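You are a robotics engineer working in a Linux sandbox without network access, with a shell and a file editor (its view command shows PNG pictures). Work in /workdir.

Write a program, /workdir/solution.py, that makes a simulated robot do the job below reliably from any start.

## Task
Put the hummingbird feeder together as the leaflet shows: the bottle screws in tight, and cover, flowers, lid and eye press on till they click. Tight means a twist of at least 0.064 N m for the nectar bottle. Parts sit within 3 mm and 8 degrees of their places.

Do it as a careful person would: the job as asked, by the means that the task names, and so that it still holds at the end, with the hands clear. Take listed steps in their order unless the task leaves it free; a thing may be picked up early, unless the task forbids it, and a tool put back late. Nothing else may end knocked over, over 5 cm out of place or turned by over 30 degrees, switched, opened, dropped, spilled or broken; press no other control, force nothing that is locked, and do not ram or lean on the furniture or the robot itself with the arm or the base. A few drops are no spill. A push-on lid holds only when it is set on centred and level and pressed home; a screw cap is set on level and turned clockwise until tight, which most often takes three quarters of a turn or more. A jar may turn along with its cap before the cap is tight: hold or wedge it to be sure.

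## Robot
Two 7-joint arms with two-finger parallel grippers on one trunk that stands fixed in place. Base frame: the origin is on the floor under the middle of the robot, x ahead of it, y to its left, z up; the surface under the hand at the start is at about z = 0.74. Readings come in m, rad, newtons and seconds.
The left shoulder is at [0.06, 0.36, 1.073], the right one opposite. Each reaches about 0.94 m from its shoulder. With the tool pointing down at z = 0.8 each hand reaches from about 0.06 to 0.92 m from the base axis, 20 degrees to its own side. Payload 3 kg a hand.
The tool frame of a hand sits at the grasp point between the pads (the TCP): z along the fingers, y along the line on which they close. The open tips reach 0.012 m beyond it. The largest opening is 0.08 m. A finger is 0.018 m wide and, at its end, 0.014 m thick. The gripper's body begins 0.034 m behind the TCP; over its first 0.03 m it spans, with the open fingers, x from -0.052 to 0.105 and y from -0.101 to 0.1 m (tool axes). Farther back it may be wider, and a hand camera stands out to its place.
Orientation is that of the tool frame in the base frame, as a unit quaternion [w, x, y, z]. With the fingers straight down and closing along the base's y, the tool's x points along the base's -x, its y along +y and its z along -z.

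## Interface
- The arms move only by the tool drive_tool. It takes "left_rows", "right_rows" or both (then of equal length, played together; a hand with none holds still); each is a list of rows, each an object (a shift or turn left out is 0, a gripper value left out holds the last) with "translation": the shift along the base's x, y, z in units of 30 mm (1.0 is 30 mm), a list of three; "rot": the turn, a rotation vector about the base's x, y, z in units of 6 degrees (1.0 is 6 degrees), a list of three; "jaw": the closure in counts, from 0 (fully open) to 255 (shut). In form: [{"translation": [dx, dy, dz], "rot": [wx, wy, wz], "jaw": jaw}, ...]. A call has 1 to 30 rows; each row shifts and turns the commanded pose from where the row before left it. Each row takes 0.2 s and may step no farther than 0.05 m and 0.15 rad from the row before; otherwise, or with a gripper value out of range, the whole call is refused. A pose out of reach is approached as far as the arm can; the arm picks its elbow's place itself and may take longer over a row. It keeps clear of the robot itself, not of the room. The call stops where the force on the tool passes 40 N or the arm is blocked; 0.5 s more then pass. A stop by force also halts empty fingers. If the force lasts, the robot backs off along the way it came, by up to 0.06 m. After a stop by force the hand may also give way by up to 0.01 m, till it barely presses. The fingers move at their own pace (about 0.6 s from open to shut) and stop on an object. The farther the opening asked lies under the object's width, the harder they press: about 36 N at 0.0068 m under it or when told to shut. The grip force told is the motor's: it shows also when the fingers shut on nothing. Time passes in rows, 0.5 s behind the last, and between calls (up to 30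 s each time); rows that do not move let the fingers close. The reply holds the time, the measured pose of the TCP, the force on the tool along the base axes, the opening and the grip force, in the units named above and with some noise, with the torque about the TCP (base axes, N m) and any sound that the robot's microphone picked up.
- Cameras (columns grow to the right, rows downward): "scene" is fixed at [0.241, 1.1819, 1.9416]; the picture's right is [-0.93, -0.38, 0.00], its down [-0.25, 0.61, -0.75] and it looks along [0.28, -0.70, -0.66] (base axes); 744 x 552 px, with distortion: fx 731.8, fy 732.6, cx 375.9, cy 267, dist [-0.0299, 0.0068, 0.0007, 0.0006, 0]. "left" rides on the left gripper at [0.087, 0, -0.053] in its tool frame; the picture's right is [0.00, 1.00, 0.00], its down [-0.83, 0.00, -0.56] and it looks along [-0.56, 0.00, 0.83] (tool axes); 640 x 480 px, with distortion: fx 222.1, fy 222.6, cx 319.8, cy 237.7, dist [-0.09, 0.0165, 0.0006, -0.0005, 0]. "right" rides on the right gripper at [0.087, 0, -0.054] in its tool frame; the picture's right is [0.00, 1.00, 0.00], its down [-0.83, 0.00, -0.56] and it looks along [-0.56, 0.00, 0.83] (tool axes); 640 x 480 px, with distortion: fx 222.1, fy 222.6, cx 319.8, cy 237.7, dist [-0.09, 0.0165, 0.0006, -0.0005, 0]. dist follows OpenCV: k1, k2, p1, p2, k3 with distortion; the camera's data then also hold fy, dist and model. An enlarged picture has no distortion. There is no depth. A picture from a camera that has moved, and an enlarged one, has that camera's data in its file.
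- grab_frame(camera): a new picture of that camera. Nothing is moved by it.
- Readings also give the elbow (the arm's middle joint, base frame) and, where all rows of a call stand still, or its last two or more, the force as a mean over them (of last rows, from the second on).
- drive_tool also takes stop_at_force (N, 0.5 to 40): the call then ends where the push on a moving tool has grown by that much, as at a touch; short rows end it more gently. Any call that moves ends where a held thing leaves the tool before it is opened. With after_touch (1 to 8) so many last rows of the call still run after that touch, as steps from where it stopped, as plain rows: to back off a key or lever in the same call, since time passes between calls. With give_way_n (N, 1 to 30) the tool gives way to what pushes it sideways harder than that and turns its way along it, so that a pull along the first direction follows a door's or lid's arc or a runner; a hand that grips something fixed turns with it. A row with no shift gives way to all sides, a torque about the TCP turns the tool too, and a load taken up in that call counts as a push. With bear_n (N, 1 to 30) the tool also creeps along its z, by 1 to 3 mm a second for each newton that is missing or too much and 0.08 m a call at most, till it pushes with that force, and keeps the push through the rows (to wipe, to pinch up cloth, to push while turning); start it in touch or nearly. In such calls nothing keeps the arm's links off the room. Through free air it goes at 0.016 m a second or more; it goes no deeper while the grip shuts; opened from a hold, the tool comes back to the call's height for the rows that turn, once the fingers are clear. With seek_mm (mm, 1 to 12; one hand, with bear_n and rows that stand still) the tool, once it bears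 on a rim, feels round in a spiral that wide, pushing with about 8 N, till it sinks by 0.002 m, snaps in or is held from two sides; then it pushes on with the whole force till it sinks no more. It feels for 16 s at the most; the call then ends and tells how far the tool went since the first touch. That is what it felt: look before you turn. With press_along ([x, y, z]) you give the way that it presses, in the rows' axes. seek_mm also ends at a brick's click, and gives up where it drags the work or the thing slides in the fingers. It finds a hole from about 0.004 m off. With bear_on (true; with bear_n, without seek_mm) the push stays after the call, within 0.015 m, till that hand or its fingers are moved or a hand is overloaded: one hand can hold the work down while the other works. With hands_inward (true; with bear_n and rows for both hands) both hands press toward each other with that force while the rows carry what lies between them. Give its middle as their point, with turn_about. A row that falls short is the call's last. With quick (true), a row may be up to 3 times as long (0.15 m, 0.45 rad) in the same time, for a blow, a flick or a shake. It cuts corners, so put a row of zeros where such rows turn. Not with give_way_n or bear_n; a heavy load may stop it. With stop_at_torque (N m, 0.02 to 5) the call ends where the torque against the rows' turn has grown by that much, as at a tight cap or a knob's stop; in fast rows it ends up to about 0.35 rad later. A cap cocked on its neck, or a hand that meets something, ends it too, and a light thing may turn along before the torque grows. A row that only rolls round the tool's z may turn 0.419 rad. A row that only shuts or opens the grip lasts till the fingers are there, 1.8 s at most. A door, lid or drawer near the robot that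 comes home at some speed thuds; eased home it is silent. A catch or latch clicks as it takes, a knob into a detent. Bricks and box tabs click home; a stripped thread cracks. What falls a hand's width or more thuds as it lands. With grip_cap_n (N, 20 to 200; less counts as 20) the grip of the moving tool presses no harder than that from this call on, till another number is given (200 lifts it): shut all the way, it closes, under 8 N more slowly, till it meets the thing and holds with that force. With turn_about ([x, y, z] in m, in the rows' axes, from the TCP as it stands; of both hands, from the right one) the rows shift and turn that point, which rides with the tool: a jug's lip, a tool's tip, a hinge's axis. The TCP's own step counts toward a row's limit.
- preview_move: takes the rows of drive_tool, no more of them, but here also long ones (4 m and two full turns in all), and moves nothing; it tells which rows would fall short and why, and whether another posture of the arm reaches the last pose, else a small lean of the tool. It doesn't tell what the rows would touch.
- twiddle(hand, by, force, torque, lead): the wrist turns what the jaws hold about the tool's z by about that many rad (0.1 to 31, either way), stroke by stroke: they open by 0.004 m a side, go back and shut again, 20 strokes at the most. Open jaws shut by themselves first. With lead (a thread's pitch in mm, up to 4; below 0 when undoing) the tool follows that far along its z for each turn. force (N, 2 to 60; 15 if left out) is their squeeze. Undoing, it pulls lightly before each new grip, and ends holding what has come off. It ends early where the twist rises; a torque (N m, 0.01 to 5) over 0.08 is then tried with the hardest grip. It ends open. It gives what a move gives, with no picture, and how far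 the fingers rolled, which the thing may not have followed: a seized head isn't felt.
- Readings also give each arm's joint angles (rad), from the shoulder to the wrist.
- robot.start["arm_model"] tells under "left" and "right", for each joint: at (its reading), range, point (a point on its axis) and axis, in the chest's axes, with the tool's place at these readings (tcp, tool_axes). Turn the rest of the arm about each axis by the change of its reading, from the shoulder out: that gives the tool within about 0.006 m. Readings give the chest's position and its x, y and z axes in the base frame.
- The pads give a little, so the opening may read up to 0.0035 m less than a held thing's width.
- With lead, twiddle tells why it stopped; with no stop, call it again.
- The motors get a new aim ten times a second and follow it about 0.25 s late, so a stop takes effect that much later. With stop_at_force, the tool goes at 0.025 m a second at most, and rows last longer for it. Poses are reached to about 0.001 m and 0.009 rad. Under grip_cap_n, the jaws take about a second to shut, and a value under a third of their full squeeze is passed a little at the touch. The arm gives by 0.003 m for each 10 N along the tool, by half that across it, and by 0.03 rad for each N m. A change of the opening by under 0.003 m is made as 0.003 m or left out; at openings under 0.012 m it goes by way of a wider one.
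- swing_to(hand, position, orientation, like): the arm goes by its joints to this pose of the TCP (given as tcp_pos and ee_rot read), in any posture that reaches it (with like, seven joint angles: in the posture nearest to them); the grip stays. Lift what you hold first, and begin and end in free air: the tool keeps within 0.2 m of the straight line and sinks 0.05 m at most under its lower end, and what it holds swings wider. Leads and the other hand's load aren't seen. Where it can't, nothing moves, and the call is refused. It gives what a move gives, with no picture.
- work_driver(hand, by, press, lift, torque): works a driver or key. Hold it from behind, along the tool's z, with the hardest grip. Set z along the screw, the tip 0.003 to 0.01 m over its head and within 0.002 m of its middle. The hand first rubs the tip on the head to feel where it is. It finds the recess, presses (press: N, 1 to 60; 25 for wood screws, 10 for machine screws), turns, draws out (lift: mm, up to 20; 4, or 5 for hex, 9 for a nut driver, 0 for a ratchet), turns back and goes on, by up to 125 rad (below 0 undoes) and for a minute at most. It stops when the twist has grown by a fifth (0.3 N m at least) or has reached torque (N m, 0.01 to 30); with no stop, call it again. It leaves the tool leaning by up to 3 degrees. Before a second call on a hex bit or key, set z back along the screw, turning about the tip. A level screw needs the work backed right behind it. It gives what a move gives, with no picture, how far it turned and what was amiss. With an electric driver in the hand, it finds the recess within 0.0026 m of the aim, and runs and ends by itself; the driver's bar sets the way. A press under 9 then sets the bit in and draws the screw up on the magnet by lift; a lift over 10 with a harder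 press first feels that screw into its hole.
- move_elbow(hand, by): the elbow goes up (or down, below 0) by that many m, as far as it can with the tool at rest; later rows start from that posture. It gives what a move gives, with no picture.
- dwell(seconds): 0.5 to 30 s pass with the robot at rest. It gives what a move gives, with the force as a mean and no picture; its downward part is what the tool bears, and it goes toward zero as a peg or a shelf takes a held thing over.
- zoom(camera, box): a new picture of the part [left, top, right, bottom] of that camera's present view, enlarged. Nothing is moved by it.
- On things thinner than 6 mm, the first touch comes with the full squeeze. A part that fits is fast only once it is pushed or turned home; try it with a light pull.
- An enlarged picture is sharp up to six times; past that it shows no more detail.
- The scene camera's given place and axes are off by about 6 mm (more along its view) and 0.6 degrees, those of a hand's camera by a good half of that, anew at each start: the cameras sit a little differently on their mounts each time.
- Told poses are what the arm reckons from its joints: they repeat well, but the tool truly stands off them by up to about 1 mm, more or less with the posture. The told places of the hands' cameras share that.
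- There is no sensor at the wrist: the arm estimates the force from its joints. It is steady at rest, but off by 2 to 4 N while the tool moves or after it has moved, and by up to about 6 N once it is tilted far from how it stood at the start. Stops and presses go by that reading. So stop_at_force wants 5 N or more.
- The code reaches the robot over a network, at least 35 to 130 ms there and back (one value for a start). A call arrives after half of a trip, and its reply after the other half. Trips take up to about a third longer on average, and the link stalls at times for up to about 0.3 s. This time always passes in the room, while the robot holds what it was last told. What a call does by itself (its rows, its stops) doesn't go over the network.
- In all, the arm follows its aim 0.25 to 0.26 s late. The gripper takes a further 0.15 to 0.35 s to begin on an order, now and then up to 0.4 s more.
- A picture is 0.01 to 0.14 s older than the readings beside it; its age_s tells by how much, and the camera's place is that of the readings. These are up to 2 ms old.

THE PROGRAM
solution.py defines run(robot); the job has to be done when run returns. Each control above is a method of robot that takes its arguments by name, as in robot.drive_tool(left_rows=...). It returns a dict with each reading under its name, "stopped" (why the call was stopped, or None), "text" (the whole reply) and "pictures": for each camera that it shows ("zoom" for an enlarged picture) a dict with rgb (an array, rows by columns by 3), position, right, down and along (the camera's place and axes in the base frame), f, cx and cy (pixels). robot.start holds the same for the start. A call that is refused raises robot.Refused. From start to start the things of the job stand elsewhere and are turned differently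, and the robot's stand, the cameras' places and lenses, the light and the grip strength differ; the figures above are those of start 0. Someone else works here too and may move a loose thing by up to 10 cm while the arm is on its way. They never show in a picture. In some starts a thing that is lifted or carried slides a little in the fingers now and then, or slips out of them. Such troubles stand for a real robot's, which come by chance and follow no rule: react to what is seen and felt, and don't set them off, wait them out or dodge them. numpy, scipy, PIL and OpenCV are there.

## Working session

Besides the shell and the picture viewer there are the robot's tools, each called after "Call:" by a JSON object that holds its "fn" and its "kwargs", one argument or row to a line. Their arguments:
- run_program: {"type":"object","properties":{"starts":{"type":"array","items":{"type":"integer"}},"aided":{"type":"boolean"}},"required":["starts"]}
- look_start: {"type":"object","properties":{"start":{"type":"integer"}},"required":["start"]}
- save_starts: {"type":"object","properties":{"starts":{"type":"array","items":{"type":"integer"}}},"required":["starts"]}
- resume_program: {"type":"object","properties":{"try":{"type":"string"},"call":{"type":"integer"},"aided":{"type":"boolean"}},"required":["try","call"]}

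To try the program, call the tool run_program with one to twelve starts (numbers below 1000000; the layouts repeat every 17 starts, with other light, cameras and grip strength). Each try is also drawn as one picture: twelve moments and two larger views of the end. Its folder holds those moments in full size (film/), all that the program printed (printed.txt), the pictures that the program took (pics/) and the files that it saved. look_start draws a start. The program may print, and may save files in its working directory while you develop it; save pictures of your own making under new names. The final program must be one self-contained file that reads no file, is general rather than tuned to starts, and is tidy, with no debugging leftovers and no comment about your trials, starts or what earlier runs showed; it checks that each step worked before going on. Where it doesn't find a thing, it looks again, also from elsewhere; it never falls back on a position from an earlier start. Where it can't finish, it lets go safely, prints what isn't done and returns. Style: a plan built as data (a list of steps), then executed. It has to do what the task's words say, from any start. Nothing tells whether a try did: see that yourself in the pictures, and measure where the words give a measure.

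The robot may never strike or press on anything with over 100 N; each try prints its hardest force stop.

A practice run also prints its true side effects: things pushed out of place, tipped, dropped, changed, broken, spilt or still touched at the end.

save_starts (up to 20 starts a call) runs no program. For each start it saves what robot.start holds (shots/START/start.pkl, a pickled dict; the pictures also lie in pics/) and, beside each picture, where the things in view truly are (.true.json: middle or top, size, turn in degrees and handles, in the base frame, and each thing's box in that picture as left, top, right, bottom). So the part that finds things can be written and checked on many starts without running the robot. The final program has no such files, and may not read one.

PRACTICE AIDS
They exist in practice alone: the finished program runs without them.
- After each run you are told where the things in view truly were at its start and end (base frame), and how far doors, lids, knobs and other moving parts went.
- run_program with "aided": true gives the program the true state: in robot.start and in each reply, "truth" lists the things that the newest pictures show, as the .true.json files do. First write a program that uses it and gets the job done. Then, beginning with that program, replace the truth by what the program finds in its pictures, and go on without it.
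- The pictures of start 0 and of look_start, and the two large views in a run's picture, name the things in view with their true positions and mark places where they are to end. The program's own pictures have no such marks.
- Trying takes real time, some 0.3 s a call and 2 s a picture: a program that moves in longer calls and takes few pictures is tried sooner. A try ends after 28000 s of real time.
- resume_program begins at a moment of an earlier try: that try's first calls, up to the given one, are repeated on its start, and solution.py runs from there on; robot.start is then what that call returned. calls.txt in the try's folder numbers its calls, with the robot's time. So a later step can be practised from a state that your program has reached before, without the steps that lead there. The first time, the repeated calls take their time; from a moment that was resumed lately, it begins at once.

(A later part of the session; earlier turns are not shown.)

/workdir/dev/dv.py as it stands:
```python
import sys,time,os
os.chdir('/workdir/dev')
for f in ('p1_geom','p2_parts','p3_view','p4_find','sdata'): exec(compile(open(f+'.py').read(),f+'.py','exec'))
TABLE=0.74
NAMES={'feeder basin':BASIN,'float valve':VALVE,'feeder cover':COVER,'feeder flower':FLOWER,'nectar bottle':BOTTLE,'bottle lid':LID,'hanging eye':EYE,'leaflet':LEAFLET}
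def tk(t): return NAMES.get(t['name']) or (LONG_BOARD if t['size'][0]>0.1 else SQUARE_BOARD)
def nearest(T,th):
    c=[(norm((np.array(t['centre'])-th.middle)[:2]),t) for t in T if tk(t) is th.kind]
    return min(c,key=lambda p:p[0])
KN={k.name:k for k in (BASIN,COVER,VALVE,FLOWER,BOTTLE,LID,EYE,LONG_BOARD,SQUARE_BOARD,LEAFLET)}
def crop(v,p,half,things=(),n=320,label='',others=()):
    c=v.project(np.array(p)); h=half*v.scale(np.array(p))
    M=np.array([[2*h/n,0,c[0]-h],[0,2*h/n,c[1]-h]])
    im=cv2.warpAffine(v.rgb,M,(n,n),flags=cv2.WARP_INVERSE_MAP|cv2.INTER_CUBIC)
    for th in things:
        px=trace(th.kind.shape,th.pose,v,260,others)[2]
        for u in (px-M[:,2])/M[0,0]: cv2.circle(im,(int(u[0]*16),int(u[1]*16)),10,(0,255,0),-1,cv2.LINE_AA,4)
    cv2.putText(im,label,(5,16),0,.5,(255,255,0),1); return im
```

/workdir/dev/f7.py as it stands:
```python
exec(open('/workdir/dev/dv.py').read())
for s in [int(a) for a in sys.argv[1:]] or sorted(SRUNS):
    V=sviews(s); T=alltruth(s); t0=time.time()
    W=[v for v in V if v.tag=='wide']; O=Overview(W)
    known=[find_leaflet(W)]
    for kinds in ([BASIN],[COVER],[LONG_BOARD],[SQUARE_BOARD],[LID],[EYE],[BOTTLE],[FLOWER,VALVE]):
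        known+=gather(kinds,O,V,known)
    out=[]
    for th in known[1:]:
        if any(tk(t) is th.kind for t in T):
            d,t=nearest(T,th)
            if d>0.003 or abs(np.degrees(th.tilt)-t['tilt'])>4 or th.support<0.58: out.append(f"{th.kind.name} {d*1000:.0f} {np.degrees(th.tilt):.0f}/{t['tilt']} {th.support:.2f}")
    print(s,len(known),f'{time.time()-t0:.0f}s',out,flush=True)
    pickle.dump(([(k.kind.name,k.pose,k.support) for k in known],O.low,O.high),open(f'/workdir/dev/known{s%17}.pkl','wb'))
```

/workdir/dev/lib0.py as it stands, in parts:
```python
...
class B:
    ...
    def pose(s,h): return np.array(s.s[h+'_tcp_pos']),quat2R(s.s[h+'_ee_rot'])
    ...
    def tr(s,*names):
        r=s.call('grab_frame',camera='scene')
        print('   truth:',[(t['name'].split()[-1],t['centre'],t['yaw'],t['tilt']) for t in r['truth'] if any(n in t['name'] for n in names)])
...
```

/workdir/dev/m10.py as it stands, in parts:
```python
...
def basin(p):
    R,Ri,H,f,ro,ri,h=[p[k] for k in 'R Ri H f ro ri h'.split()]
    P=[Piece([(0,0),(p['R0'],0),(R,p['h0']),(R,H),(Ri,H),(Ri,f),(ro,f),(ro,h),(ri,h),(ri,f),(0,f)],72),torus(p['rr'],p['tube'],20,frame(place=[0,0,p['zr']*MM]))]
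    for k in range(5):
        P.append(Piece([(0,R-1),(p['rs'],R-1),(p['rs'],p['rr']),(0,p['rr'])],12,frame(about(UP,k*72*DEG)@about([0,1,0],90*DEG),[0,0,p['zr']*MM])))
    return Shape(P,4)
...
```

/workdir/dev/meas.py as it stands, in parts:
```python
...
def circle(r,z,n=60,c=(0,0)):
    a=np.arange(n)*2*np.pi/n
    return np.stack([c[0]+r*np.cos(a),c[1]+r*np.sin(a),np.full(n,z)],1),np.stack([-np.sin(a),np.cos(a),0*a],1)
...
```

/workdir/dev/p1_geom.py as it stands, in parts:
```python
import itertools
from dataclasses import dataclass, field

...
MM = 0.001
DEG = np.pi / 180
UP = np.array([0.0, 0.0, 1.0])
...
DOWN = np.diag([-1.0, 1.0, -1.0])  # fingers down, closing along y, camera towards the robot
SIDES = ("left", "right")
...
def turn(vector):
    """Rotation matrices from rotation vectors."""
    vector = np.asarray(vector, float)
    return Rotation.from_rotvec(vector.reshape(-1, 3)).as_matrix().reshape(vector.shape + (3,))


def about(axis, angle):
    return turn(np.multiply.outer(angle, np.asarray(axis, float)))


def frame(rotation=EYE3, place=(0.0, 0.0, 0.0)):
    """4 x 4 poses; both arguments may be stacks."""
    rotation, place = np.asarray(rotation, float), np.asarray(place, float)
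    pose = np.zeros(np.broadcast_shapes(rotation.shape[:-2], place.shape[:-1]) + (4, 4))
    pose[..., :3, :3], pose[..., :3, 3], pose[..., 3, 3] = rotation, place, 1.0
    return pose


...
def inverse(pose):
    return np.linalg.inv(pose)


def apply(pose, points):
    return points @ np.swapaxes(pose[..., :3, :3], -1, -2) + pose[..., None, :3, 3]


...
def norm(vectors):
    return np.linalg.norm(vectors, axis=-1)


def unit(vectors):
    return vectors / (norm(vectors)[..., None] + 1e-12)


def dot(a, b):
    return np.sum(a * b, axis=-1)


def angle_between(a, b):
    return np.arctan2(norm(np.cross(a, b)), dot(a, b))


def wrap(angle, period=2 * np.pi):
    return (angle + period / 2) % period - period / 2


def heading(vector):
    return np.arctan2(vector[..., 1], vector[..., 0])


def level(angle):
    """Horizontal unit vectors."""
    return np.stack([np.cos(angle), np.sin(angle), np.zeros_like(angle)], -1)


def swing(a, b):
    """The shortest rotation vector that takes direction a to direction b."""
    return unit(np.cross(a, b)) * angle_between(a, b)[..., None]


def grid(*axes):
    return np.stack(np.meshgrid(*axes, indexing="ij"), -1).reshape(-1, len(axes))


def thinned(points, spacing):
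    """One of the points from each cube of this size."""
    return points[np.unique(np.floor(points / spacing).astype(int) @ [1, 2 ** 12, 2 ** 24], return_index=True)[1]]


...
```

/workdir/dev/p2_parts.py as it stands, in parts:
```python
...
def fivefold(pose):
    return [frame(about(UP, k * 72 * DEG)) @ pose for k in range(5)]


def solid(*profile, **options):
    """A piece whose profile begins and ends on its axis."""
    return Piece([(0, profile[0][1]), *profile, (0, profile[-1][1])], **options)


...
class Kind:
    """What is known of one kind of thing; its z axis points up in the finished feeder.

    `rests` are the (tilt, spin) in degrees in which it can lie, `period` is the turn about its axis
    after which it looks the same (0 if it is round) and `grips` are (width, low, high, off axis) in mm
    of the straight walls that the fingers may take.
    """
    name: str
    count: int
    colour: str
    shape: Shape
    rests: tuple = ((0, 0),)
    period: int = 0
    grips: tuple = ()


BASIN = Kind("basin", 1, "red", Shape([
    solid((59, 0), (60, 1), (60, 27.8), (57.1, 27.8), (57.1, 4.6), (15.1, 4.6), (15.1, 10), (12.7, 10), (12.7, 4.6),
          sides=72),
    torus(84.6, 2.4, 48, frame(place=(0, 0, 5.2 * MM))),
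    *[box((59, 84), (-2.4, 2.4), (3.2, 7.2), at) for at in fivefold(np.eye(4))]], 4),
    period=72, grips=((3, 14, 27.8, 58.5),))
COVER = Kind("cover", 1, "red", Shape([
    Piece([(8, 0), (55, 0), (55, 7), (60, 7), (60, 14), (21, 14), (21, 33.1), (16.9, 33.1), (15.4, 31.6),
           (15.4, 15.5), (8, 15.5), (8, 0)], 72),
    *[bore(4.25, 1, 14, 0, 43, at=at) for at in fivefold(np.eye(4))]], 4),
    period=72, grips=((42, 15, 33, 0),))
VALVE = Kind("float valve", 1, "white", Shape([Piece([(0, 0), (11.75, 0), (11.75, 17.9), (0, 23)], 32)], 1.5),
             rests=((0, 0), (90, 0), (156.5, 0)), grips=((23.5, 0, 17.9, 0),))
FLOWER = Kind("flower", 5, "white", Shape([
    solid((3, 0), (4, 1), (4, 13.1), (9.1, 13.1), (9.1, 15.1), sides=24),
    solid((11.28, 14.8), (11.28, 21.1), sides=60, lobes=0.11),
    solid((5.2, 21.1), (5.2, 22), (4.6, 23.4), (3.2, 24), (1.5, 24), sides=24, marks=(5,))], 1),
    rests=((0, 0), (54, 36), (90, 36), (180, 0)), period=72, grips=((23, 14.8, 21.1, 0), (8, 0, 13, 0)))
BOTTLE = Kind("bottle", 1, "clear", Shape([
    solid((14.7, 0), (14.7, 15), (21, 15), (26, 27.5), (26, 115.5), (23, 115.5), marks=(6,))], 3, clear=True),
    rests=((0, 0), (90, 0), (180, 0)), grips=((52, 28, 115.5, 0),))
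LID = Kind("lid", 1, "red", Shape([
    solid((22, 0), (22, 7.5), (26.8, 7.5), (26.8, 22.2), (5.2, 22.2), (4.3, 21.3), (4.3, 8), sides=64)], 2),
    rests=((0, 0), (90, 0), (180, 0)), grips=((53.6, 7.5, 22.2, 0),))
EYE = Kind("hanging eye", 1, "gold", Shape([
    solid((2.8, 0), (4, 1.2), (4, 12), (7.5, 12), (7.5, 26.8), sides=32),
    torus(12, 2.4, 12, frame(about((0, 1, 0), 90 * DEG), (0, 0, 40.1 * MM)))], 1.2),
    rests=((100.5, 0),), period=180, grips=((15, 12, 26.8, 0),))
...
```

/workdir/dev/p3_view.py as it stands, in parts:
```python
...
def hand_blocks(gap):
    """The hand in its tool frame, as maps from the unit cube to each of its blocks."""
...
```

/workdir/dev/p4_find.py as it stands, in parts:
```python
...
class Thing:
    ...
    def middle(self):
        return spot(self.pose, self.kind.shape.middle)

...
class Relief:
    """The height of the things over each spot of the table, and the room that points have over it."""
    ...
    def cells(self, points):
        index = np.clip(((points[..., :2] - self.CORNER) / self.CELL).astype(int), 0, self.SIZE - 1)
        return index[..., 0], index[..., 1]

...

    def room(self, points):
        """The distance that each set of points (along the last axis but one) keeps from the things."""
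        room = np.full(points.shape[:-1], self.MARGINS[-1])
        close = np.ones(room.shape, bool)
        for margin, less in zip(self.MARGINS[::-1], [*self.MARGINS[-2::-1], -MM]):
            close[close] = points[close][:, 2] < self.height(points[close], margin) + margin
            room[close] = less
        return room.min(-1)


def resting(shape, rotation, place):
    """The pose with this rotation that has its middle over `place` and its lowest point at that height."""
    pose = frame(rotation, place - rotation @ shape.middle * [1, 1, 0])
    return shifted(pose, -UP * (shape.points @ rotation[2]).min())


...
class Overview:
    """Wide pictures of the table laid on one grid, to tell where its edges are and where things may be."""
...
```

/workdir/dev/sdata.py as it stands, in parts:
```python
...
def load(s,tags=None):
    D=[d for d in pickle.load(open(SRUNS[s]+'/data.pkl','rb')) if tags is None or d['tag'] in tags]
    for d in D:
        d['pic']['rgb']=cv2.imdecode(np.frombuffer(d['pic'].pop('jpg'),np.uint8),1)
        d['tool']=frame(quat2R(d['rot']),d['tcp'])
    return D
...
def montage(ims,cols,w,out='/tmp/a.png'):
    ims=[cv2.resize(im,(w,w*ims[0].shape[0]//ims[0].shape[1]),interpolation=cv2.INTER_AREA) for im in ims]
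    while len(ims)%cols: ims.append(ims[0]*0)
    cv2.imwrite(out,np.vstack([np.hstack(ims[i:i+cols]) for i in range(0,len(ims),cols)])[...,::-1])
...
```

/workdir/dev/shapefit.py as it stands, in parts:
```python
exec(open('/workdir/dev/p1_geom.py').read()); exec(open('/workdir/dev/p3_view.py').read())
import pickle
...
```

```bash
cd /workdir/dev; python - <<'E'
s=open('p2_parts.py').read()
s=s.replace('''    solid((3, 0), (4, 1), (4, 13.1), (9.1, 13.1), (9.1, 15.1), sides=24),
    solid((11.28, 14.8), (11.28, 21.1), sides=60, lobes=0.11),''','''    solid((3, 0), (4, 1), (4, 13.2), sides=24),
    solid((8.4, 13.1), (11.28, 15), (11.28, 21.1), sides=60, lobes=0.11),''')
s=s.replace("rests=((0, 0), (54, 36), (90, 36), (180, 0))","rests=((0, 0), (53, 36), (90, 36), (180, 0))")
open('p2_parts.py','w').write(s)
E
cat > p5_plan.py <<'E'


# ---------------------------------------------------------------- reach and room

SHOULDER = np.array([0.06, 0.36, 1.073])
UPPER_ARM, FOREARM = 0.3266, 0.3928
SPINS = np.arange(40) * 9 * DEG
PLAY = 5 * MM  # by so much the fingers open at least beyond a thing's width


def surface(blocks, spacing):
    """Points on the faces of blocks."""
    faces = []
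    for block in blocks:
        cube = grid(*[np.linspace(0, 1, int(size / spacing) + 2) for size in norm(block[:3, :3].T)])
        faces.append(apply(block, cube[((cube == 0) | (cube == 1)).any(1)]))
    return np.concatenate(faces)


def finger_points(gap):
    return thinned(surface(hand_blocks(gap)[:6], 4 * MM), 3 * MM)


def ball(radius, count=80):
    heights = np.linspace(-1, 1, count)
    return radius * (level(np.arange(count) * 2.4) * np.sqrt(1 - heights ** 2)[:, None] + heights[:, None] * UP)


HAND_BODY = np.concatenate([thinned(surface(hand_blocks(0)[6:], 12 * MM), 10 * MM),
                            ball(0.046) - 0.135 * UP, ball(0.055) - 0.207 * UP])


class Posture:
    """How one arm stands, elbow up, with its tool at each of the given poses."""

    def __init__(self, sign, shoulder, poses):
        along, hub = poses[..., :3, 2], poses[..., :3, 3] - 0.207 * poses[..., :3, 2]
        forearm = hub - shoulder
        for _ in range(2):
            outward = unit(forearm - dot(forearm, along)[..., None] * along)
            self.wrist = hub - 0.088 * outward
            line = self.wrist - shoulder
            span = norm(line)
            droop = np.arccos(np.clip((span ** 2 + FOREARM ** 2 - UPPER_ARM ** 2) / (2 * span * FOREARM), -1, 1))
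            slope = np.arcsin(line[..., 2] / span) - droop - 12 * DEG
            forearm = level(heading(line)) * np.cos(slope)[..., None] + np.sin(slope)[..., None] * UP
        side = poses[..., :3, 0]
        twist = np.arctan2(dot(np.cross(side, -outward), along), dot(side, -outward))
        twist = wrap(twist + sign * 45 * DEG)
        self.spare = UPPER_ARM + FOREARM - span
        self.bend = angle_between(forearm, along) * np.sign(dot(outward, level(heading(line)) + UP))
        self.twist = twist
        self.lean = swing(-UP, along)
        yaw = heading(-(turn(-self.lean) @ poses[..., :3, :3])[..., 0])
        guess = heading(line) + twist - sign * 45 * DEG
        self.yaw = guess + wrap(yaw - guess)

    def comfort(self):
        """A score that falls towards the arm's limits and is minus infinity at them."""
        score = (0.8 * np.minimum(self.spare / 0.04, 1) + 0.6 * np.minimum(self.bend / (35 * DEG), 1)
                 - 0.35 * (self.twist / np.pi) ** 2 - 1.5 * np.maximum(np.abs(self.twist) - 130 * DEG, 0))
        return np.where((self.spare > 0.006) & (self.bend > 10 * DEG) & (np.abs(self.twist) < 152 * DEG), score, -np.inf)


def ease(poses, gap, relief):
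    """A score for the room that the hand has at each pose and on its way there; minus infinity for none."""
    score = -0.5 * (angle_between(poses[:, :3, 2], -UP) / (45 * DEG)) ** 2
    for points, least, plenty, weight in ((finger_points(gap), 1.5 * MM, 6 * MM, 1.2), (HAND_BODY, 4.5 * MM, 18 * MM, 0.6)):
        for batch in np.array_split(np.flatnonzero(np.isfinite(score)), len(score) // 1500 + 1):
            floor = (poses[batch, 2, :3] @ points.T).min(1) + poses[batch, 2, 3] - TABLE
            score[batch] += np.where(floor < least, -np.inf, 0.4 * np.minimum(floor / (2.5 * least), 1))
            batch = batch[floor >= least]
            placed = apply(poses[batch], points)
            room = np.minimum(relief.room(placed, plenty),
                              relief.room(placed[:, ::3] - 0.025 * poses[batch, None, :3, 2], plenty))
            score[batch] += np.where(room < least, -np.inf, weight * room / plenty)
    return score


class Grasps:
    """The ways to take a kind of thing by one of its walls: tool poses in its frame, by style and spin."""

    def __init__(self, kind, width, low, high, off_axis):
        self.width = width * MM
        pitch, height, across, along = grid(SPINS, np.linspace(low + 3, high - 3, 2 + int(high - low) // 16),
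                                            (-4, 0, 4), (0, 4, 8)).T
        rotation = about((0, 1, 0), pitch) @ DOWN
        pad = np.stack([across, 0 * across, along], 1)
        tool = frame(rotation, (height[:, None] * UP + [0, off_axis, 0] - (rotation @ pad[..., None])[..., 0]) * MM)
        line = apply(inverse(tool), np.linspace((0, off_axis, low), (0, off_axis, high), 2 * int(high - low)) * MM) / MM
        inset = np.minimum(8.7 - np.abs(line[..., 0]), np.minimum(line[..., 2] + 5.7, 12 - line[..., 2]))
        length, depth = (inset > 0).sum(1) / 2, inset.max(1)
        quality = 0.8 * np.minimum(length / 14, 1) + 0.8 * np.minimum(depth / 6, 1)
        good = np.flatnonzero((length >= 4.5) & (depth >= 3))
        good = good[np.unique(np.round(np.c_[pitch[good] / DEG, tool[good, :3, 3] / (2.5 * MM)]), axis=0, return_index=True)[1]]
        poses = frame(about(UP, SPINS)) @ tool[good, None]
        skin = thinned(kind.shape.skin, kind.shape.radius / 12)
        free = np.array([self.free(apply(inverse(spins), skin)) for spins in poses])
        self.poses, self.free_, self.quality = poses[free.any(1)], free[free.any(1)], quality[good][free.any(1)]

    def free(self, points):
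        """Whether the hand can come along its fingers and shut without meeting these points (tool frame)."""
        x, y, z = np.abs(points[..., 0]), np.abs(points[..., 1]) - self.width / 2, points[..., 2]
        finger = (x < 11.5 * MM) & (y > 1.5 * MM) & (y < 34 * MM) & (z < 13.5 * MM)
        body = (x < 24 * MM) & (z < -31 * MM) | (x < 0.055) & (z < -38 * MM) | (points[..., 0] > 0) & (z < -43 * MM)
        return ~(finger | body).any(-1)


@functools.cache
def grasps_of(kind):
    return [Grasps(kind, *grip) for grip in kind.grips]


@dataclass
class Transfer:
    """One arm's way to take a thing and set it down: tool poses at both ends, and the thing's pose at the last."""
    score: float
    side: str
    width: float
    take: np.ndarray
    put: np.ndarray
    goal: np.ndarray


def rate(poses, allowed, gap, relief, side):
    """How well one arm can stand at each pose, as far as its reach and its wrist's room go."""
    sign = 1 if side == "left" else -1
    score = np.full(allowed.shape, -np.inf)
    posture = Posture(sign, SHOULDER * [1, sign, 1], poses[allowed])
    wrist = posture.wrist[:, None] + ball(0.062, 40)
    free = (posture.wrist[:, 2] > TABLE + 0.07) & (relief.room(wrist, 9 * MM) >= 9 * MM)
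    score[allowed] = np.where(free, posture.comfort(), -np.inf)
    return score


def rate_grasps(grasps, pose, relief, allowed):
    """For each arm, the score of each grasp of a thing at this pose."""
    poses = pose @ grasps.poses
    allowed = allowed & (poses[..., 2, 2] < -np.cos(70 * DEG)) & (np.abs(poses[..., 2, 1]) < 0.5)
    scores = {side: rate(poses, allowed, grasps.width + PLAY, relief, side) for side in SIDES}
    allowed = np.isfinite(np.maximum(*scores.values()))
    room = np.full(allowed.shape, -np.inf)
    room[allowed] = ease(poses[allowed], grasps.width + PLAY, relief) - 2 * np.abs(poses[allowed][:, 2, 1])
    return {side: score + room for side, score in scores.items()}


class Planner:
    """Finds the ways to bring one thing from where it is to a goal, among the other things."""

    def __init__(self, thing, relief):
        self.thing, self.relief = thing, relief
        self.takes = [(grasps, rate_grasps(grasps, thing.pose, relief, grasps.free_)) for grasps in grasps_of(thing.kind)]

    def transfers(self, goal, period):
        """Best first; the thing may end turned about its axis by any multiple of `period` degrees (0: any turn)."""
        found = []
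        fits = (np.subtract.outer(np.arange(len(SPINS)), np.arange(len(SPINS))) * 9) % (period or 9) == 0
        for grasps, takes in self.takes:
            useful = np.isfinite(np.maximum(*takes.values())) @ fits
            for side, puts in rate_grasps(grasps, goal, self.relief, useful).items():
                total = np.where(fits, takes[side][:, :, None] + puts[:, None, :], -np.inf) + grasps.quality[:, None, None]
                best = total.reshape(len(total), -1).argmax(1)
                for style, (first, last) in enumerate(zip(*np.unravel_index(best, fits.shape))):
                    if np.isfinite(total[style, first, last]):
                        put = goal @ grasps.poses[style, last]
                        found.append(Transfer(total[style, first, last], side, grasps.width,
                                              self.thing.pose @ grasps.poses[style, first], put,
                                              put @ inverse(grasps.poses[style, first])))
        return sorted(found, key=lambda transfer: -transfer.score)
E
python - <<'E'
s=open('/workdir/dev/p4_find.py').read()
a=s.index('    def room(self, points):'); b=s.index('def resting(')
s=s[:a]+'''    def room(self, points, most):
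        """The distance, up to `most`, that each set of points (along the last axis but one) keeps from the things."""
        room = np.full(points.shape[:-1], most)
        close = np.nonzero(points[..., 2] < self.height(points, most) + most)
        for margin in self.MARGINS[self.MARGINS < most - 1e-6][::-1]:
            room[close] = margin
            still = points[close][:, 2] < self.height(points[close], margin) + margin
            close = tuple(index[still] for index in close)
        room[close] = -MM
        return room.min(-1)


'''+s[b:]
open('/workdir/dev/p4_find.py','w').write(s)
s=open('/workdir/dev/p1_geom.py').read()
s=s.replace("import itertools\n","import functools\nimport itertools\n")
open('/workdir/dev/p1_geom.py','w').write(s)
s=open('/workdir/dev/dv.py').read()
s=s.replace("'p4_find',","'p4_find','p5_plan',")
s+='''
def layout(L):
    K,lo,hi=pickle.load(open(f'/workdir/dev/known{L}.pkl','rb'))
    return [Thing(KN[n],p,su) for n,p,su in K],lo,hi
'''
open('/workdir/dev/dv.py','w').write(s)
E
python f7.py 29 22 25 28; cat > g1.py <<'E'
exec(open('/workdir/dev/dv.py').read())
for k in (BASIN,COVER,VALVE,FLOWER,BOTTLE,LID,EYE):
    t0=time.time(); G=grasps_of(k); print(k.name,[(len(g.poses),int(g.free_.sum())) for g in G],round(time.time()-t0,1))
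E
python g1.py
```

```text
29 14 12s []
22 14 13s []
25 14 12s []
28 14 25s ['bottle 2 90/90 0.55']
basin [(124, 3122)] 0.3
cover [(127, 4650)] 0.6
float valve [(949, 37960)] 0.5
flower [(390, 15600), (62, 2384)] 0.5
bottle [(1026, 40279)] 1.0
lid [(681, 27240)] 0.5
hanging eye [(625, 15458)] 0.2
```

```bash
cd /workdir/dev; cat > g2.py <<'E'
exec(open('/workdir/dev/dv.py').read())
ims=[]
for L in range(17):
    K,lo,hi=layout(L); b=[k for k in K if k.kind is BASIN][0]
    R=Relief([k for k in K if k is not b])
    free=cv2.distanceTransform((R.heights==0).astype(np.uint8),cv2.DIST_L2,5)*R.CELL
    P=grid(np.arange(0.5,0.9,0.005),np.arange(-0.6,0.6,0.005),[TABLE])
    fr=free[R.cells(P)]; ins=np.minimum(P[:,:2]-lo,hi-P[:,:2]).min(1)
    d=np.stack([norm((P-SHOULDER*[1,s,1])[:,:2]) for s in (1,-1)])
    ok=(fr>0.095)&(ins>0.07)
    i=np.argmin(np.where(ok,d.max(0),9)); j=np.argmin(np.where(ok&(d.min(0)<0.74),norm(P-b.middle)+d.max(0),9))
    print(L,'now',b.middle[:2].round(2),[round(float(norm((b.middle-SHOULDER*[1,s,1])[:2])),3) for s in (1,-1)],'best',P[i,:2].round(3),d[:,i].round(3),'| one-arm',P[j,:2].round(3),d[:,j].round(3))
    H=Relief(K).heights; im=cv2.cvtColor(np.clip((H-0.70)*2500,0,255).astype(np.uint8),cv2.COLOR_GRAY2RGB)
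    c=R.cells(P[i]); cv2.circle(im,(int(c[1]),int(c[0])),58,(0,255,0),2); c=R.cells(P[j]); cv2.circle(im,(int(c[1]),int(c[0])),58,(255,255,0),1)
    im[R.cells(np.array([lo[0],0]))[0]]=(255,0,0)
    im=np.ascontiguousarray(im[100:470,250:1000][::-1,::-1]); cv2.putText(im,str(L),(5,30),0,1,(255,255,0),2); ims.append(im)
montage(ims,4,400)
E
python g2.py
```

```text
0 now [0.74 0.09] [0.732, 0.816] best [0.585 0.105] [0.584 0.701] | one-arm [0.705 0.07 ] [0.707 0.775]
1 now [ 0.77 -0.  ] [0.795, 0.792] best [0.7   0.065] [0.705 0.768] | one-arm [0.725 0.04 ] [0.738 0.776]
2 now [ 0.74 -0.01] [0.775, 0.765] best [0.585 0.15 ] [0.565 0.732] | one-arm [ 0.71 -0.01] [0.748 0.738]
3 now [0.77 0.01] [0.794, 0.801] best [0.665 0.005] [0.701 0.707] | one-arm [0.705 0.   ] [0.739 0.739]
4 now [0.7  0.16] [0.672, 0.822] best [0.58 0.12] [0.573 0.708] | one-arm [0.665 0.13 ] [0.647 0.779]
5 now [0.78 0.07] [0.781, 0.843] best [0.72  0.005] [0.749 0.754] | one-arm [0.725 0.04 ] [0.738 0.776]
6 now [0.82 0.1 ] [0.806, 0.894] best [0.585 0.21 ] [0.546 0.775] | one-arm [0.745 0.085] [0.738 0.817]
7 now [0.73 0.25] [0.679, 0.903] best [0.58 0.25] [0.532 0.802] | one-arm [0.68  0.205] [0.639 0.839]
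8 now [ 0.82 -0.  ] [0.842, 0.839] best [0.69  0.005] [0.723 0.728] | one-arm [0.705 0.   ] [0.739 0.739]
9 now [0.83 0.07] [0.826, 0.885] best [0.775 0.02 ] [0.792 0.81 ] | one-arm [0.76  0.125] [0.738 0.852]
10 now [0.74 0.06] [0.743, 0.798] best [0.68 0.  ] [0.717 0.717] | one-arm [0.675 0.02 ] [0.703 0.723]
11 now [0.77 0.01] [0.794, 0.802] best [ 0.62 -0.05] [0.694 0.64 ] | one-arm [0.705 0.   ] [0.739 0.739]
12 now [0.84 0.2 ] [0.794, 0.96] best [ 0.63  -0.285] [0.861 0.575] | one-arm [0.78 0.19] [0.74  0.906]
13 now [0.74 0.15] [0.709, 0.852] best [0.695 0.12 ] [0.679 0.796] | one-arm [0.695 0.12 ] [0.679 0.796]
14 now [ 0.69 -0.02] [0.735, 0.711] best [0.58 0.  ] [0.632 0.632] | one-arm [0.64 0.  ] [0.683 0.683]
15 now [0.63 0.12] [0.621, 0.748] best [0.58  0.075] [0.593 0.678] | one-arm [0.58  0.075] [0.593 0.678]
16 now [0.67 0.07] [0.673, 0.741] best [0.585 0.05 ] [0.61  0.666] | one-arm [0.625 0.035] [0.652 0.689]
```

View /tmp/a.png

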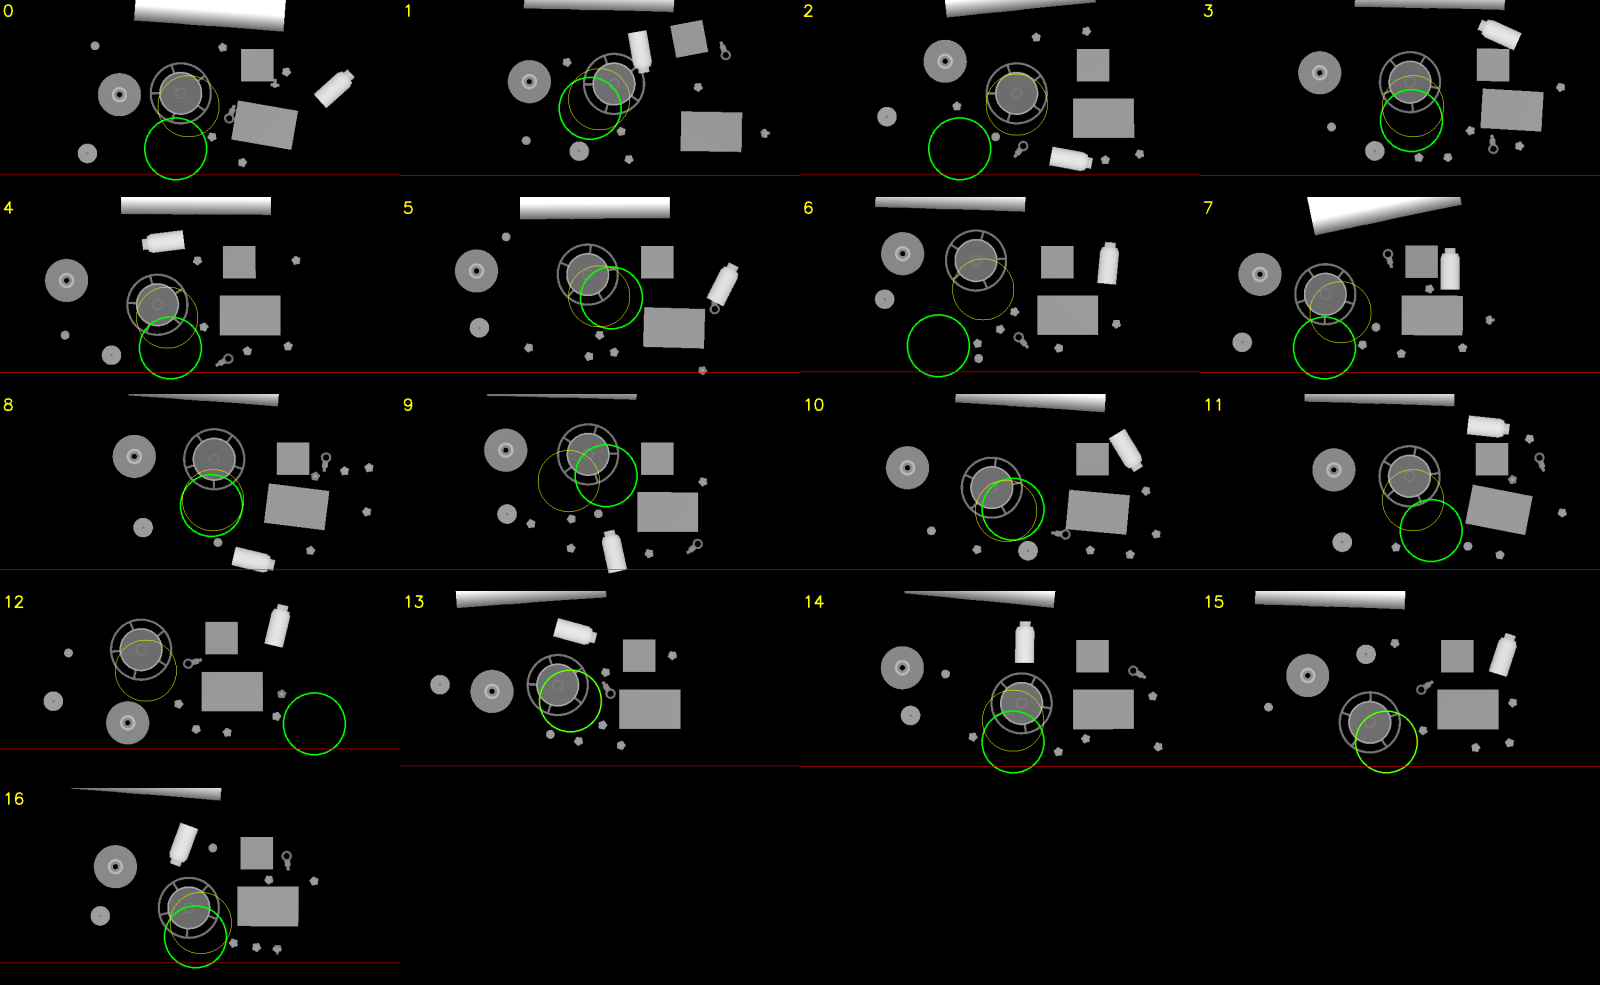

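```bash
cd /workdir/dev; cat >> p5_plan.py <<'E'


def free_places(others, overview, radius):
    """Places on the table with room for a thing of this radius: where, the room to spare, each arm's distance."""
    relief = Relief(others)
    room = cv2.distanceTransform((relief.heights == 0).astype(np.uint8), cv2.DIST_L2, 5) * relief.CELL
    places = grid(np.arange(0.5, 0.86, 0.005), np.arange(-0.55, 0.55, 0.005), [TABLE])
    spare = room[relief.cells(places)] - radius
    good = (spare > 0.006) & (overview.inset(places) > min(radius + 0.03, 0.075))
    spans = np.stack([norm((places - SHOULDER * [1, sign, 1])[:, :2]) for sign in (1, -1)], 1)
    return places[good], spare[good], spans[good]


def best_places(places, scores, count):
    chosen = []
    for place in places[np.argsort(-scores)]:
        if len(chosen) < count and all(norm(place - other) > 0.05 for other in chosen):
            chosen.append(place)
    return chosen


def building_sites(basin, others, overview):
    """Where the feeder can be built: one arm has to reach all round it from above, and the other should."""
    places, spare, spans = free_places(others, overview, BASIN.shape.radius)
    scores = np.minimum(spare / 0.04, 1) - 12 * np.maximum(spans.min(1) - 0.71, 0) - 9 * np.clip(spans.max(1) - 0.72, 0, 0.13)
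    scores += 0.5 * (norm((places - basin.middle)[:, :2]) < 0.005)
    return best_places(places[spans.min(1) < 0.742], scores[spans.min(1) < 0.742], 3)


def detours(planner, goal, period, others, overview):
    """Transfers to a free place from which the goal can be reached, or where the thing lies more nearly upright."""
    thing, kind = planner.thing, planner.thing.kind
    places, spare, spans = free_places(others, overview, kind.shape.radius)
    scores = np.minimum(spare / 0.08, 1) - 10 * np.maximum(spans.max(1) - 0.7, 0) - 0.5 * norm(places - thing.middle)
    righting = []
    for tilt, spin in sorted(kind.rests + kind.tips, key=lambda rest: (rest[0] > 0) == (kind is FLOWER)):
        if tilt * DEG > thing.tilt + 10 * DEG:
            continue
        for place in best_places(places, scores, 3):
            found = []
            for yaw in np.arange(0, 360 if tilt else 1, 45):
                rotation = about(UP, yaw * DEG) @ about((0, 1, 0), tilt * DEG) @ about(UP, spin * DEG)
                found += planner.transfers(resting(kind.shape, rotation, place), kind.period if tilt else 0)[:1]
            for transfer in sorted(found, key=lambda transfer: -transfer.score)[:3]:
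                if (tilt, spin) in kind.rests and Planner(Thing(kind, transfer.goal), planner.relief).transfers(goal, period):
                    yield transfer
                elif tilt * DEG < thing.tilt - 20 * DEG:
                    righting.append(transfer)
    yield from sorted(righting, key=lambda transfer: -transfer.score)
E
python - <<'E'
s=open('/workdir/dev/p2_parts.py').read()
s=s.replace("    grips: tuple = ()\n","    grips: tuple = ()\n    tips: tuple = ()\n")
s=s.replace("grips=((23, 14.8, 21.1, 0), (8, 0, 13, 0)))","grips=((23, 14.8, 21.1, 0), (8, 0, 13, 0)),\n    tips=((104, 36),))")
open('/workdir/dev/p2_parts.py','w').write(s)
E
cat > g3.py <<'E'
exec(open('/workdir/dev/dv.py').read())
class OV:
    inset=Overview.inset
def show(tr,th):
    if tr is None: return 'NONE'
    sg=1 if tr.side=='left' else -1; P=Posture(sg,SHOULDER*[1,sg,1],np.array([tr.take,tr.put]))
    t=[np.degrees(angle_between(p[:3,2],-UP))*(1 if p[2,0]>0 else -1) for p in (tr.take,tr.put)]
    return f"{tr.side[0]}{tr.score:.1f}({t[0]:.0f},{t[1]:.0f})"
STEPS=[(VALVE,BASIN,frame(place=(0,0,.0046)),0),(COVER,BASIN,frame(about(UP,36*DEG),(0,0,.020)),72)]+[(FLOWER,COVER,f,72) for f in fivefold(frame(place=(.043,0,.003)))]+[(BOTTLE,COVER,frame(place=(0,0,.0242)),0),(LID,BOTTLE,frame(place=(0,0,.102)),0),(EYE,LID,frame(about(UP,90*DEG),(0,0,.011)),36)]
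for L in [int(a) for a in sys.argv[1:]]:
    t0=time.time(); K,lo,hi=layout(L); O=OV(); O.low,O.high=lo,hi
    b=[k for k in K if k.kind is BASIN][0]; oth=[k for k in K if k is not b]
    sites=building_sites(b,oth,O); s=sites[0]
    out=[f'L{L} site {s[:2].round(2)} {[round(float(norm((s-SHOULDER*[1,g,1])[:2])),2) for g in (1,-1)]}']
    if norm((s-b.middle)[:2])>0.006:
        T=Planner(b,Relief(oth)).transfers(frame(b.pose[:3,:3],s),0); out.append('basin '+show(T[0] if T else None,b)); b.pose=T[0].goal if T else frame(b.pose[:3,:3],s)
    done={BASIN:b}; mounted=[b]
    for kind,onto,seat,per in STEPS:
        goal=done[onto].pose@seat; txt=kind.name.split()[-1][:3]+' '
        c=sorted([k for k in K if k.kind is kind and k not in mounted],key=lambda k:k.tilt+norm(k.middle-b.middle))
        th=c[0]
        for leg in range(4):
            oth=[k for k in K if k is not th]; P=Planner(th,Relief(oth)); T=P.transfers(goal,per)
            if T: txt+=show(T[0],th); th.pose=T[0].goal if per else goal; break
            if not any(np.isfinite(v).any() for _,t in P.takes for v in t.values()): txt+=f'NOGRASP@{th.middle[:2].round(2)}'; th.pose=goal; break
            d=next(detours(P,goal,per,oth,O),None)
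            if d is None: txt+='NODETOUR'; th.pose=goal; break
            th.pose=d.goal; txt+=show(d,th)+f'>{np.degrees(th.tilt):.0f}>'
            if abs(np.degrees(th.tilt)-104)<2: th.pose=resting(kind.shape,turn(unit(swing(th.pose[:3,2],UP))*14*DEG)@th.pose[:3,:3],np.array([*th.middle[:2],TABLE]))
        done[kind]=th; mounted.append(th); out.append(txt)
    print(' | '.join(out),f'{time.time()-t0:.0f}s',flush=True)
E
(timeout 560 python g3.py 0 1 2 3 4 5 6 7 8 > /tmp/o1 2>&1 & timeout 560 python g3.py 9 10 11 12 13 14 15 16 > /tmp/o2 2>&1; wait; cat /tmp/o1 /tmp/o2)
```

```text
L0 site [0.59 0.14] [0.57, 0.73] | basin r9.5(0,0) | val l8.2(-18,-18) | cov l9.6(9,9) | flo l8.1(-0,0) | flo l8.1(9,9) | flo r7.5(36,36)>0>r8.1(-0,0) | flo r8.2(0,0) | flo r8.0(-9,28)>53>r8.4(-17,36)>0>r8.1(0,0) | bot r8.2(27,-63) | lid l8.6(9,9) | eye NOGRASP@[ 0.68 -0.05] 19s
L1 site [0.71 0.08] [0.71, 0.78] | basin r9.5(-0,0) | val l8.7(9,9) | cov l9.6(-0,-0) | flo l8.2(-0,-0) | flo l7.6(9,9) | flo l8.2(0,0) | flo r8.2(-0,-0) | flo r8.4(24,-27)>0>l8.2(-0,-0) | bot r9.1(-18,-18)>90>r8.5(36,-54) | lid l8.6(9,9) | eye NODETOUR 14s
L2 site [0.59 0.16] [0.57, 0.74] | basin r9.5(-0,-0) | val r8.9(0,-0) | cov l9.4(-9,-9) | flo l8.1(0,-0) | flo NOGRASP@[ 0.9  -0.07] | flo r7.8(-9,-9) | flo r7.7(27,27)>0>r8.2(0,0) | flo r8.0(9,9) | bot r8.5(45,-45) | lid l8.6(9,9) | eye NODETOUR 11s
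L3 site [0.7  0.01] [0.73, 0.73] | basin r9.5(0,0) | val l8.7(-0,-0) | cov l9.6(0,-0) | flo l8.1(-0,-0) | flo l8.2(-0,-0) | flo r8.1(0,0) | flo r8.1(9,9) | flo r8.2(0,0) | bot r6.6(45,-45) | lid r8.7(0,0) | eye NODETOUR 10s
L4 site [0.59 0.15] [0.57, 0.73] | basin l9.5(9,9) | val l8.7(9,9) | cov l9.5(9,9) | flo l8.1(-0,-0) | flo l8.1(9,9) | flo l8.5(18,18)>0>l8.1(9,9) | flo r8.1(9,9) | flo r8.1(-9,-9) | bot l8.4(-20,-9)>90>l8.2(36,-54) | lid l8.5(9,9) | eye NODETOUR 14s
L5 site [0.7  0.16] [0.67, 0.82] | basin l9.5(0,0) | val l7.9(-18,-18) | cov l9.6(-0,-0) | flo l8.0(9,9) | flo l8.2(-0,-0) | flo l8.1(9,9) | flo l8.1(-0,0) | flo l8.0(54,-23)>104>l8.7(27,-10)>53>l8.7(26,-27)>0>l8.1(0,0) | bot r8.1(27,-63) | lid l8.6(9,9) | eye NODETOUR 22s
L6 site [0.59 0.24] [0.54, 0.8] | basin l9.4(-9,-9) | val l8.7(9,9) | cov l9.4(9,9) | flo l8.0(9,9) | flo r8.2(0,-0) | flo l8.1(-0,0) | flo l8.1(-0,0) | flo r9.1(9,9)>0>l8.1(9,9) | bot r8.0(27,-63) | lid l8.6(0,-0) | eye NODETOUR 13s
L7 site [0.73 0.25] [0.68, 0.9] | val l8.8(0,-0) | cov l9.6(-0,-0) | flo l8.1(9,9) | flo l8.1(-0,-0) | flo NOGRASP@[ 0.74 -0.05] | flo l8.2(-0,-0) | flo r8.5(27,-27)>0>l8.1(9,9) | bot l8.0(27,-63) | lid l8.6(9,9) | eye NODETOUR 11s
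L8 site [0.71 0.06] [0.71, 0.77] | basin r9.4(-18,-18) | val l8.7(0,-0) | cov l9.5(-9,-9) | flo l7.5(-9,-9) | flo r8.1(-9,-9) | flo r8.1(0,0) | flo r8.2(0,0) | flo r7.9(-27,49)>104>l8.6(18,-19)>53>r8.4(-8,45)>0>l8.0(0,-0) | bot r8.6(45,-45) | lid l8.6(9,9) | eye NODETOUR 16s
L9 site [0.73 0.54] [0.69, 1.12] | basin l9.3(-9,-9) | val l8.8(-0,0) | cov l9.5(-9,-9) | flo l8.1(-0,0) | flo l8.2(0,0) | flo l8.1(9,9) | flo l8.2(-0,0) | flo r9.1(-0,-0)>0>l8.0(9,9) | bot l8.0(28,-63) | lid l8.6(9,9) | eye NODETOUR 15s
L10 site [0.7  0.05] [0.71, 0.75] | basin r9.5(0,0) | val l8.7(9,9) | cov l9.6(-0,-0) | flo r8.2(0,0) | flo l8.1(-0,-0) | flo r7.8(-9,-9) | flo r8.2(-0,0) | flo r8.1(9,9) | bot r9.5(-9,-9)>90>l8.5(45,-45) | lid l8.6(9,9) | eye NODETOUR 13s
L11 site [ 0.69 -0.03] [0.74, 0.71] | basin r9.5(0,0) | val l8.9(-0,-0) | cov l9.6(-0,-0) | flo r8.2(0,0) | flo l8.1(-9,-9) | flo r7.4(-9,-9) | flo r8.1(0,0) | flo r7.8(-27,49)>104>l8.6(18,-19)>53>r8.4(26,-27)>0>r8.2(-0,0) | bot NOGRASP@[ 0.91 -0.21] | lid r8.7(-9,-9) | eye NODETOUR 23s
L12 site [ 0.66 -0.35] [0.93, 0.6] | basin NONE | val l9.4(9,9)>0>r8.8(-0,0) | cov r9.1(-18,-18) | flo r8.1(0,0) | flo r8.1(9,9) | flo r8.1(9,9) | flo r8.0(-9,-9) | flo r8.0(-27,49)>104>l8.8(18,-19)>53>l8.7(26,-27)>0>r8.2(-0,0) | bot r8.2(36,-54) | lid l9.6(9,9)>0>r8.7(-0,0) | eye NODETOUR 26s
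L13 site [0.74 0.16] [0.71, 0.85] | val l8.7(9,9) | cov l9.6(-0,0) | flo l7.9(-9,-9) | flo l8.2(0,0) | flo l8.1(9,9) | flo l8.2(-0,0) | flo r9.1(-9,-9)>0>l8.1(-0,0) | bot NOGRASP@[0.89 0.1 ] | lid l8.7(-0,0) | eye NODETOUR 11s
L14 site [ 0.69 -0.02] [0.73, 0.71] | val l8.9(-0,-0) | cov l9.6(-0,-0) | flo r8.2(0,-0) | flo l8.2(0,-0) | flo r8.0(9,9) | flo r8.2(-0,-0) | flo r8.0(9,9) | bot r7.8(27,-63) | lid l8.6(9,9) | eye NODETOUR 10s
L15 site [0.63 0.12] [0.62, 0.75] | val l8.7(9,9) | cov l9.5(9,9) | flo l8.2(-0,0) | flo l8.1(27,27)>0>l8.2(0,0) | flo l8.1(0,0) | flo r8.0(9,9) | flo r8.2(-0,-0) | bot r8.0(27,-63) | lid l8.5(-18,-18) | eye NODETOUR 12s
L16 site [0.67 0.07] [0.67, 0.74] | val r7.2(-27,-27) | cov l9.6(0,0) | flo l8.2(-0,0) | flo l8.2(-0,0) | flo r8.2(-0,-0) | flo r8.2(-0,-0) | flo r8.4(24,-27)>0>l8.2(0,0) | bot l9.0(18,18)>90>l8.3(-27,63) | lid l8.6(9,9) | eye NODETOUR 13s
```

```bash
cd /workdir/dev; python - <<'E'
s=open('p5_plan.py').read()
s=s.replace('''        pitch, height, across, along = grid(SPINS, np.linspace(low + 3, high - 3, 2 + int(high - low) // 16),
                                            (-4, 0, 4), (0, 4, 8)).T
''','''        pitch, height, across, along = grid(SPINS, np.linspace(low + 3, high - 3, 2 + int(high - low) // 16),
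                                            (-5.5, -3, 0, 3, 5.5), (1, 5, 7.5, 9)).T
''')
s=s.replace("(length >= 4.5) & (depth >= 3)","(length >= 4.5) & (depth >= 2.9)")
s=s.replace("tool[good, :3, 3] / (2.5 * MM)","tool[good, :3, 3] / (kind.shape.radius / 16 + 0.5 * MM)")
open('p5_plan.py','w').write(s)
E
python g1.py; cat > g4.py <<'E'
exec(open('/workdir/dev/dv.py').read())
def dbg(L,kind,xy):
    K,lo,hi=layout(L); th=min([k for k in K if k.kind is kind],key=lambda k:norm(k.middle[:2]-xy)); R=Relief([k for k in K if k is not th])
    print('L',L,kind.name,th.middle.round(3),'axis',th.pose[:3,2].round(2),'lowest',th.points[:,2].min().round(4))
    for g in grasps_of(kind):
        poses=th.pose@g.poses; al=g.free_&(poses[...,2,2]<-np.cos(70*DEG))&(np.abs(poses[...,2,1])<0.5); P=poses[al]
        ff=(P[:,2,:3]@finger_points(g.width+PLAY).T).min(1)+P[:,2,3]-TABLE; fb=(P[:,2,:3]@HAND_BODY.T).min(1)+P[:,2,3]-TABLE
        P=P[(ff>.0015)&(fb>.0045)]
        if not len(P): continue
        rf=R.room(apply(P,finger_points(g.width+PLAY)),6*MM); rb=R.room(apply(P,HAND_BODY),18*MM)
        for sg in (1,-1):
            po=Posture(sg,SHOULDER*[1,sg,1],P); c=np.isfinite(po.comfort()); room=(rf>=.0015)&(rb>=.0045); w=np.isfinite(rate(P,np.ones(len(P),bool),0,R,'left' if sg>0 else 'right'))
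            print('  ',g.width,sg,'floor ok',len(P),'finger',(rf>=.0015).sum(),'maxrf',rf.max(),'body',(rb>=.0045).sum(),'both',room.sum(),'reach',c.sum(),'wrist',w.sum(),'all',(w&room).sum(),'best spare with room',po.spare[room].max().round(4) if room.any() else None,'any',po.spare.max().round(4))
for a in ((2,FLOWER,(.9,-.07)),(7,FLOWER,(.74,-.05)),(11,BOTTLE,(0,0)),(13,BOTTLE,(0,0)),(0,EYE,(0,0)),(3,EYE,(0,0)),(5,EYE,(0,0)),(10,EYE,(0,0))): dbg(*a)
E
python g4.py
```

```text
basin [(83, 1933)] 0.2
cover [(112, 4240)] 0.5
float valve [(2143, 85720)] 1.1
flower [(930, 37200), (213, 7704)] 1.2
bottle [(1067, 41661)] 1.1
lid [(1330, 53200)] 0.9
hanging eye [(1270, 31912)] 0.4
L 2 flower [ 0.898 -0.066  0.752] axis [-0.  0.  1.] lowest 0.7396
   0.023 1 floor ok 8293 finger 8293 maxrf 0.006 body 6283 both 6283 reach 0 wrist 0 all 0 best spare with room -0.0377 any -0.0377
   0.023 -1 floor ok 8293 finger 8293 maxrf 0.006 body 6283 both 6283 reach 1 wrist 1 all 1 best spare with room 0.0066 any 0.0066
L 7 flower [ 0.744 -0.047  0.75 ] axis [ 0. -0.  1.] lowest 0.738
   0.023 1 floor ok 8000 finger 18 maxrf 0.0015 body 3067 both 4 reach 2659 wrist 2659 all 4 best spare with room 0.0519 any 0.0816
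   0.023 -1 floor ok 8000 finger 18 maxrf 0.0015 body 3067 both 4 reach 4650 wrist 4650 all 0 best spare with room 0.0587 any 0.1171
L 11 bottle [ 0.91  -0.213  0.766] axis [ 0.11  0.99 -0.01] lowest 0.7399
   0.052000000000000005 1 floor ok 3632 finger 2340 maxrf 0.006 body 2990 both 1991 reach 0 wrist 0 all 0 best spare with room -0.1093 any -0.1093
   0.052000000000000005 -1 floor ok 3632 finger 2340 maxrf 0.006 body 2990 both 1991 reach 81 wrist 81 all 0 best spare with room -0.0003 any 0.0255
L 13 bottle [0.886 0.104 0.767] axis [ 0.26  0.96 -0.  ] lowest 0.7409
   0.052000000000000005 1 floor ok 3918 finger 3918 maxrf 0.006 body 2247 both 2247 reach 167 wrist 167 all 0 best spare with room -0.0066 any 0.0136
   0.052000000000000005 -1 floor ok 3918 finger 3918 maxrf 0.006 body 2247 both 2247 reach 0 wrist 0 all 0 best spare with room -0.0355 any -0.0327
L 0 hanging eye [ 0.682 -0.051  0.747] axis [-0.91  0.36 -0.19] lowest 0.7395
   0.015 1 floor ok 123 finger 0 maxrf -0.001 body 106 both 0 reach 84 wrist 84 all 0 best spare with room None any 0.0997
   0.015 -1 floor ok 123 finger 0 maxrf -0.001 body 106 both 0 reach 104 wrist 104 all 0 best spare with room None any 0.135
L 3 hanging eye [ 0.596 -0.225  0.747] axis [-0.98 -0.11 -0.18] lowest 0.7397
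   0.015 1 floor ok 122 finger 122 maxrf 0.006 body 108 both 108 reach 51 wrist 51 all 51 best spare with room 0.0382 any 0.0382
   0.015 -1 floor ok 122 finger 122 maxrf 0.006 body 108 both 108 reach 77 wrist 77 all 63 best spare with room 0.2633 any 0.2633
L 5 hanging eye [ 0.7   -0.286  0.746] axis [-0.98 -0.07 -0.18] lowest 0.739
   0.015 1 floor ok 91 finger 0 maxrf -0.001 body 3 both 0 reach 0 wrist 0 all 0 best spare with room None any -0.0517
   0.015 -1 floor ok 91 finger 0 maxrf -0.001 body 3 both 0 reach 71 wrist 71 all 0 best spare with room None any 0.1964
L 10 hanging eye [ 0.609 -0.136  0.747] axis [-0.12 -0.98 -0.18] lowest 0.7401
   0.015 1 floor ok 157 finger 152 maxrf 0.006 body 135 both 135 reach 85 wrist 85 all 85 best spare with room 0.1062 any 0.1062
   0.015 -1 floor ok 157 finger 152 maxrf 0.006 body 135 both 135 reach 91 wrist 91 all 84 best spare with room 0.2223 any 0.2223
```

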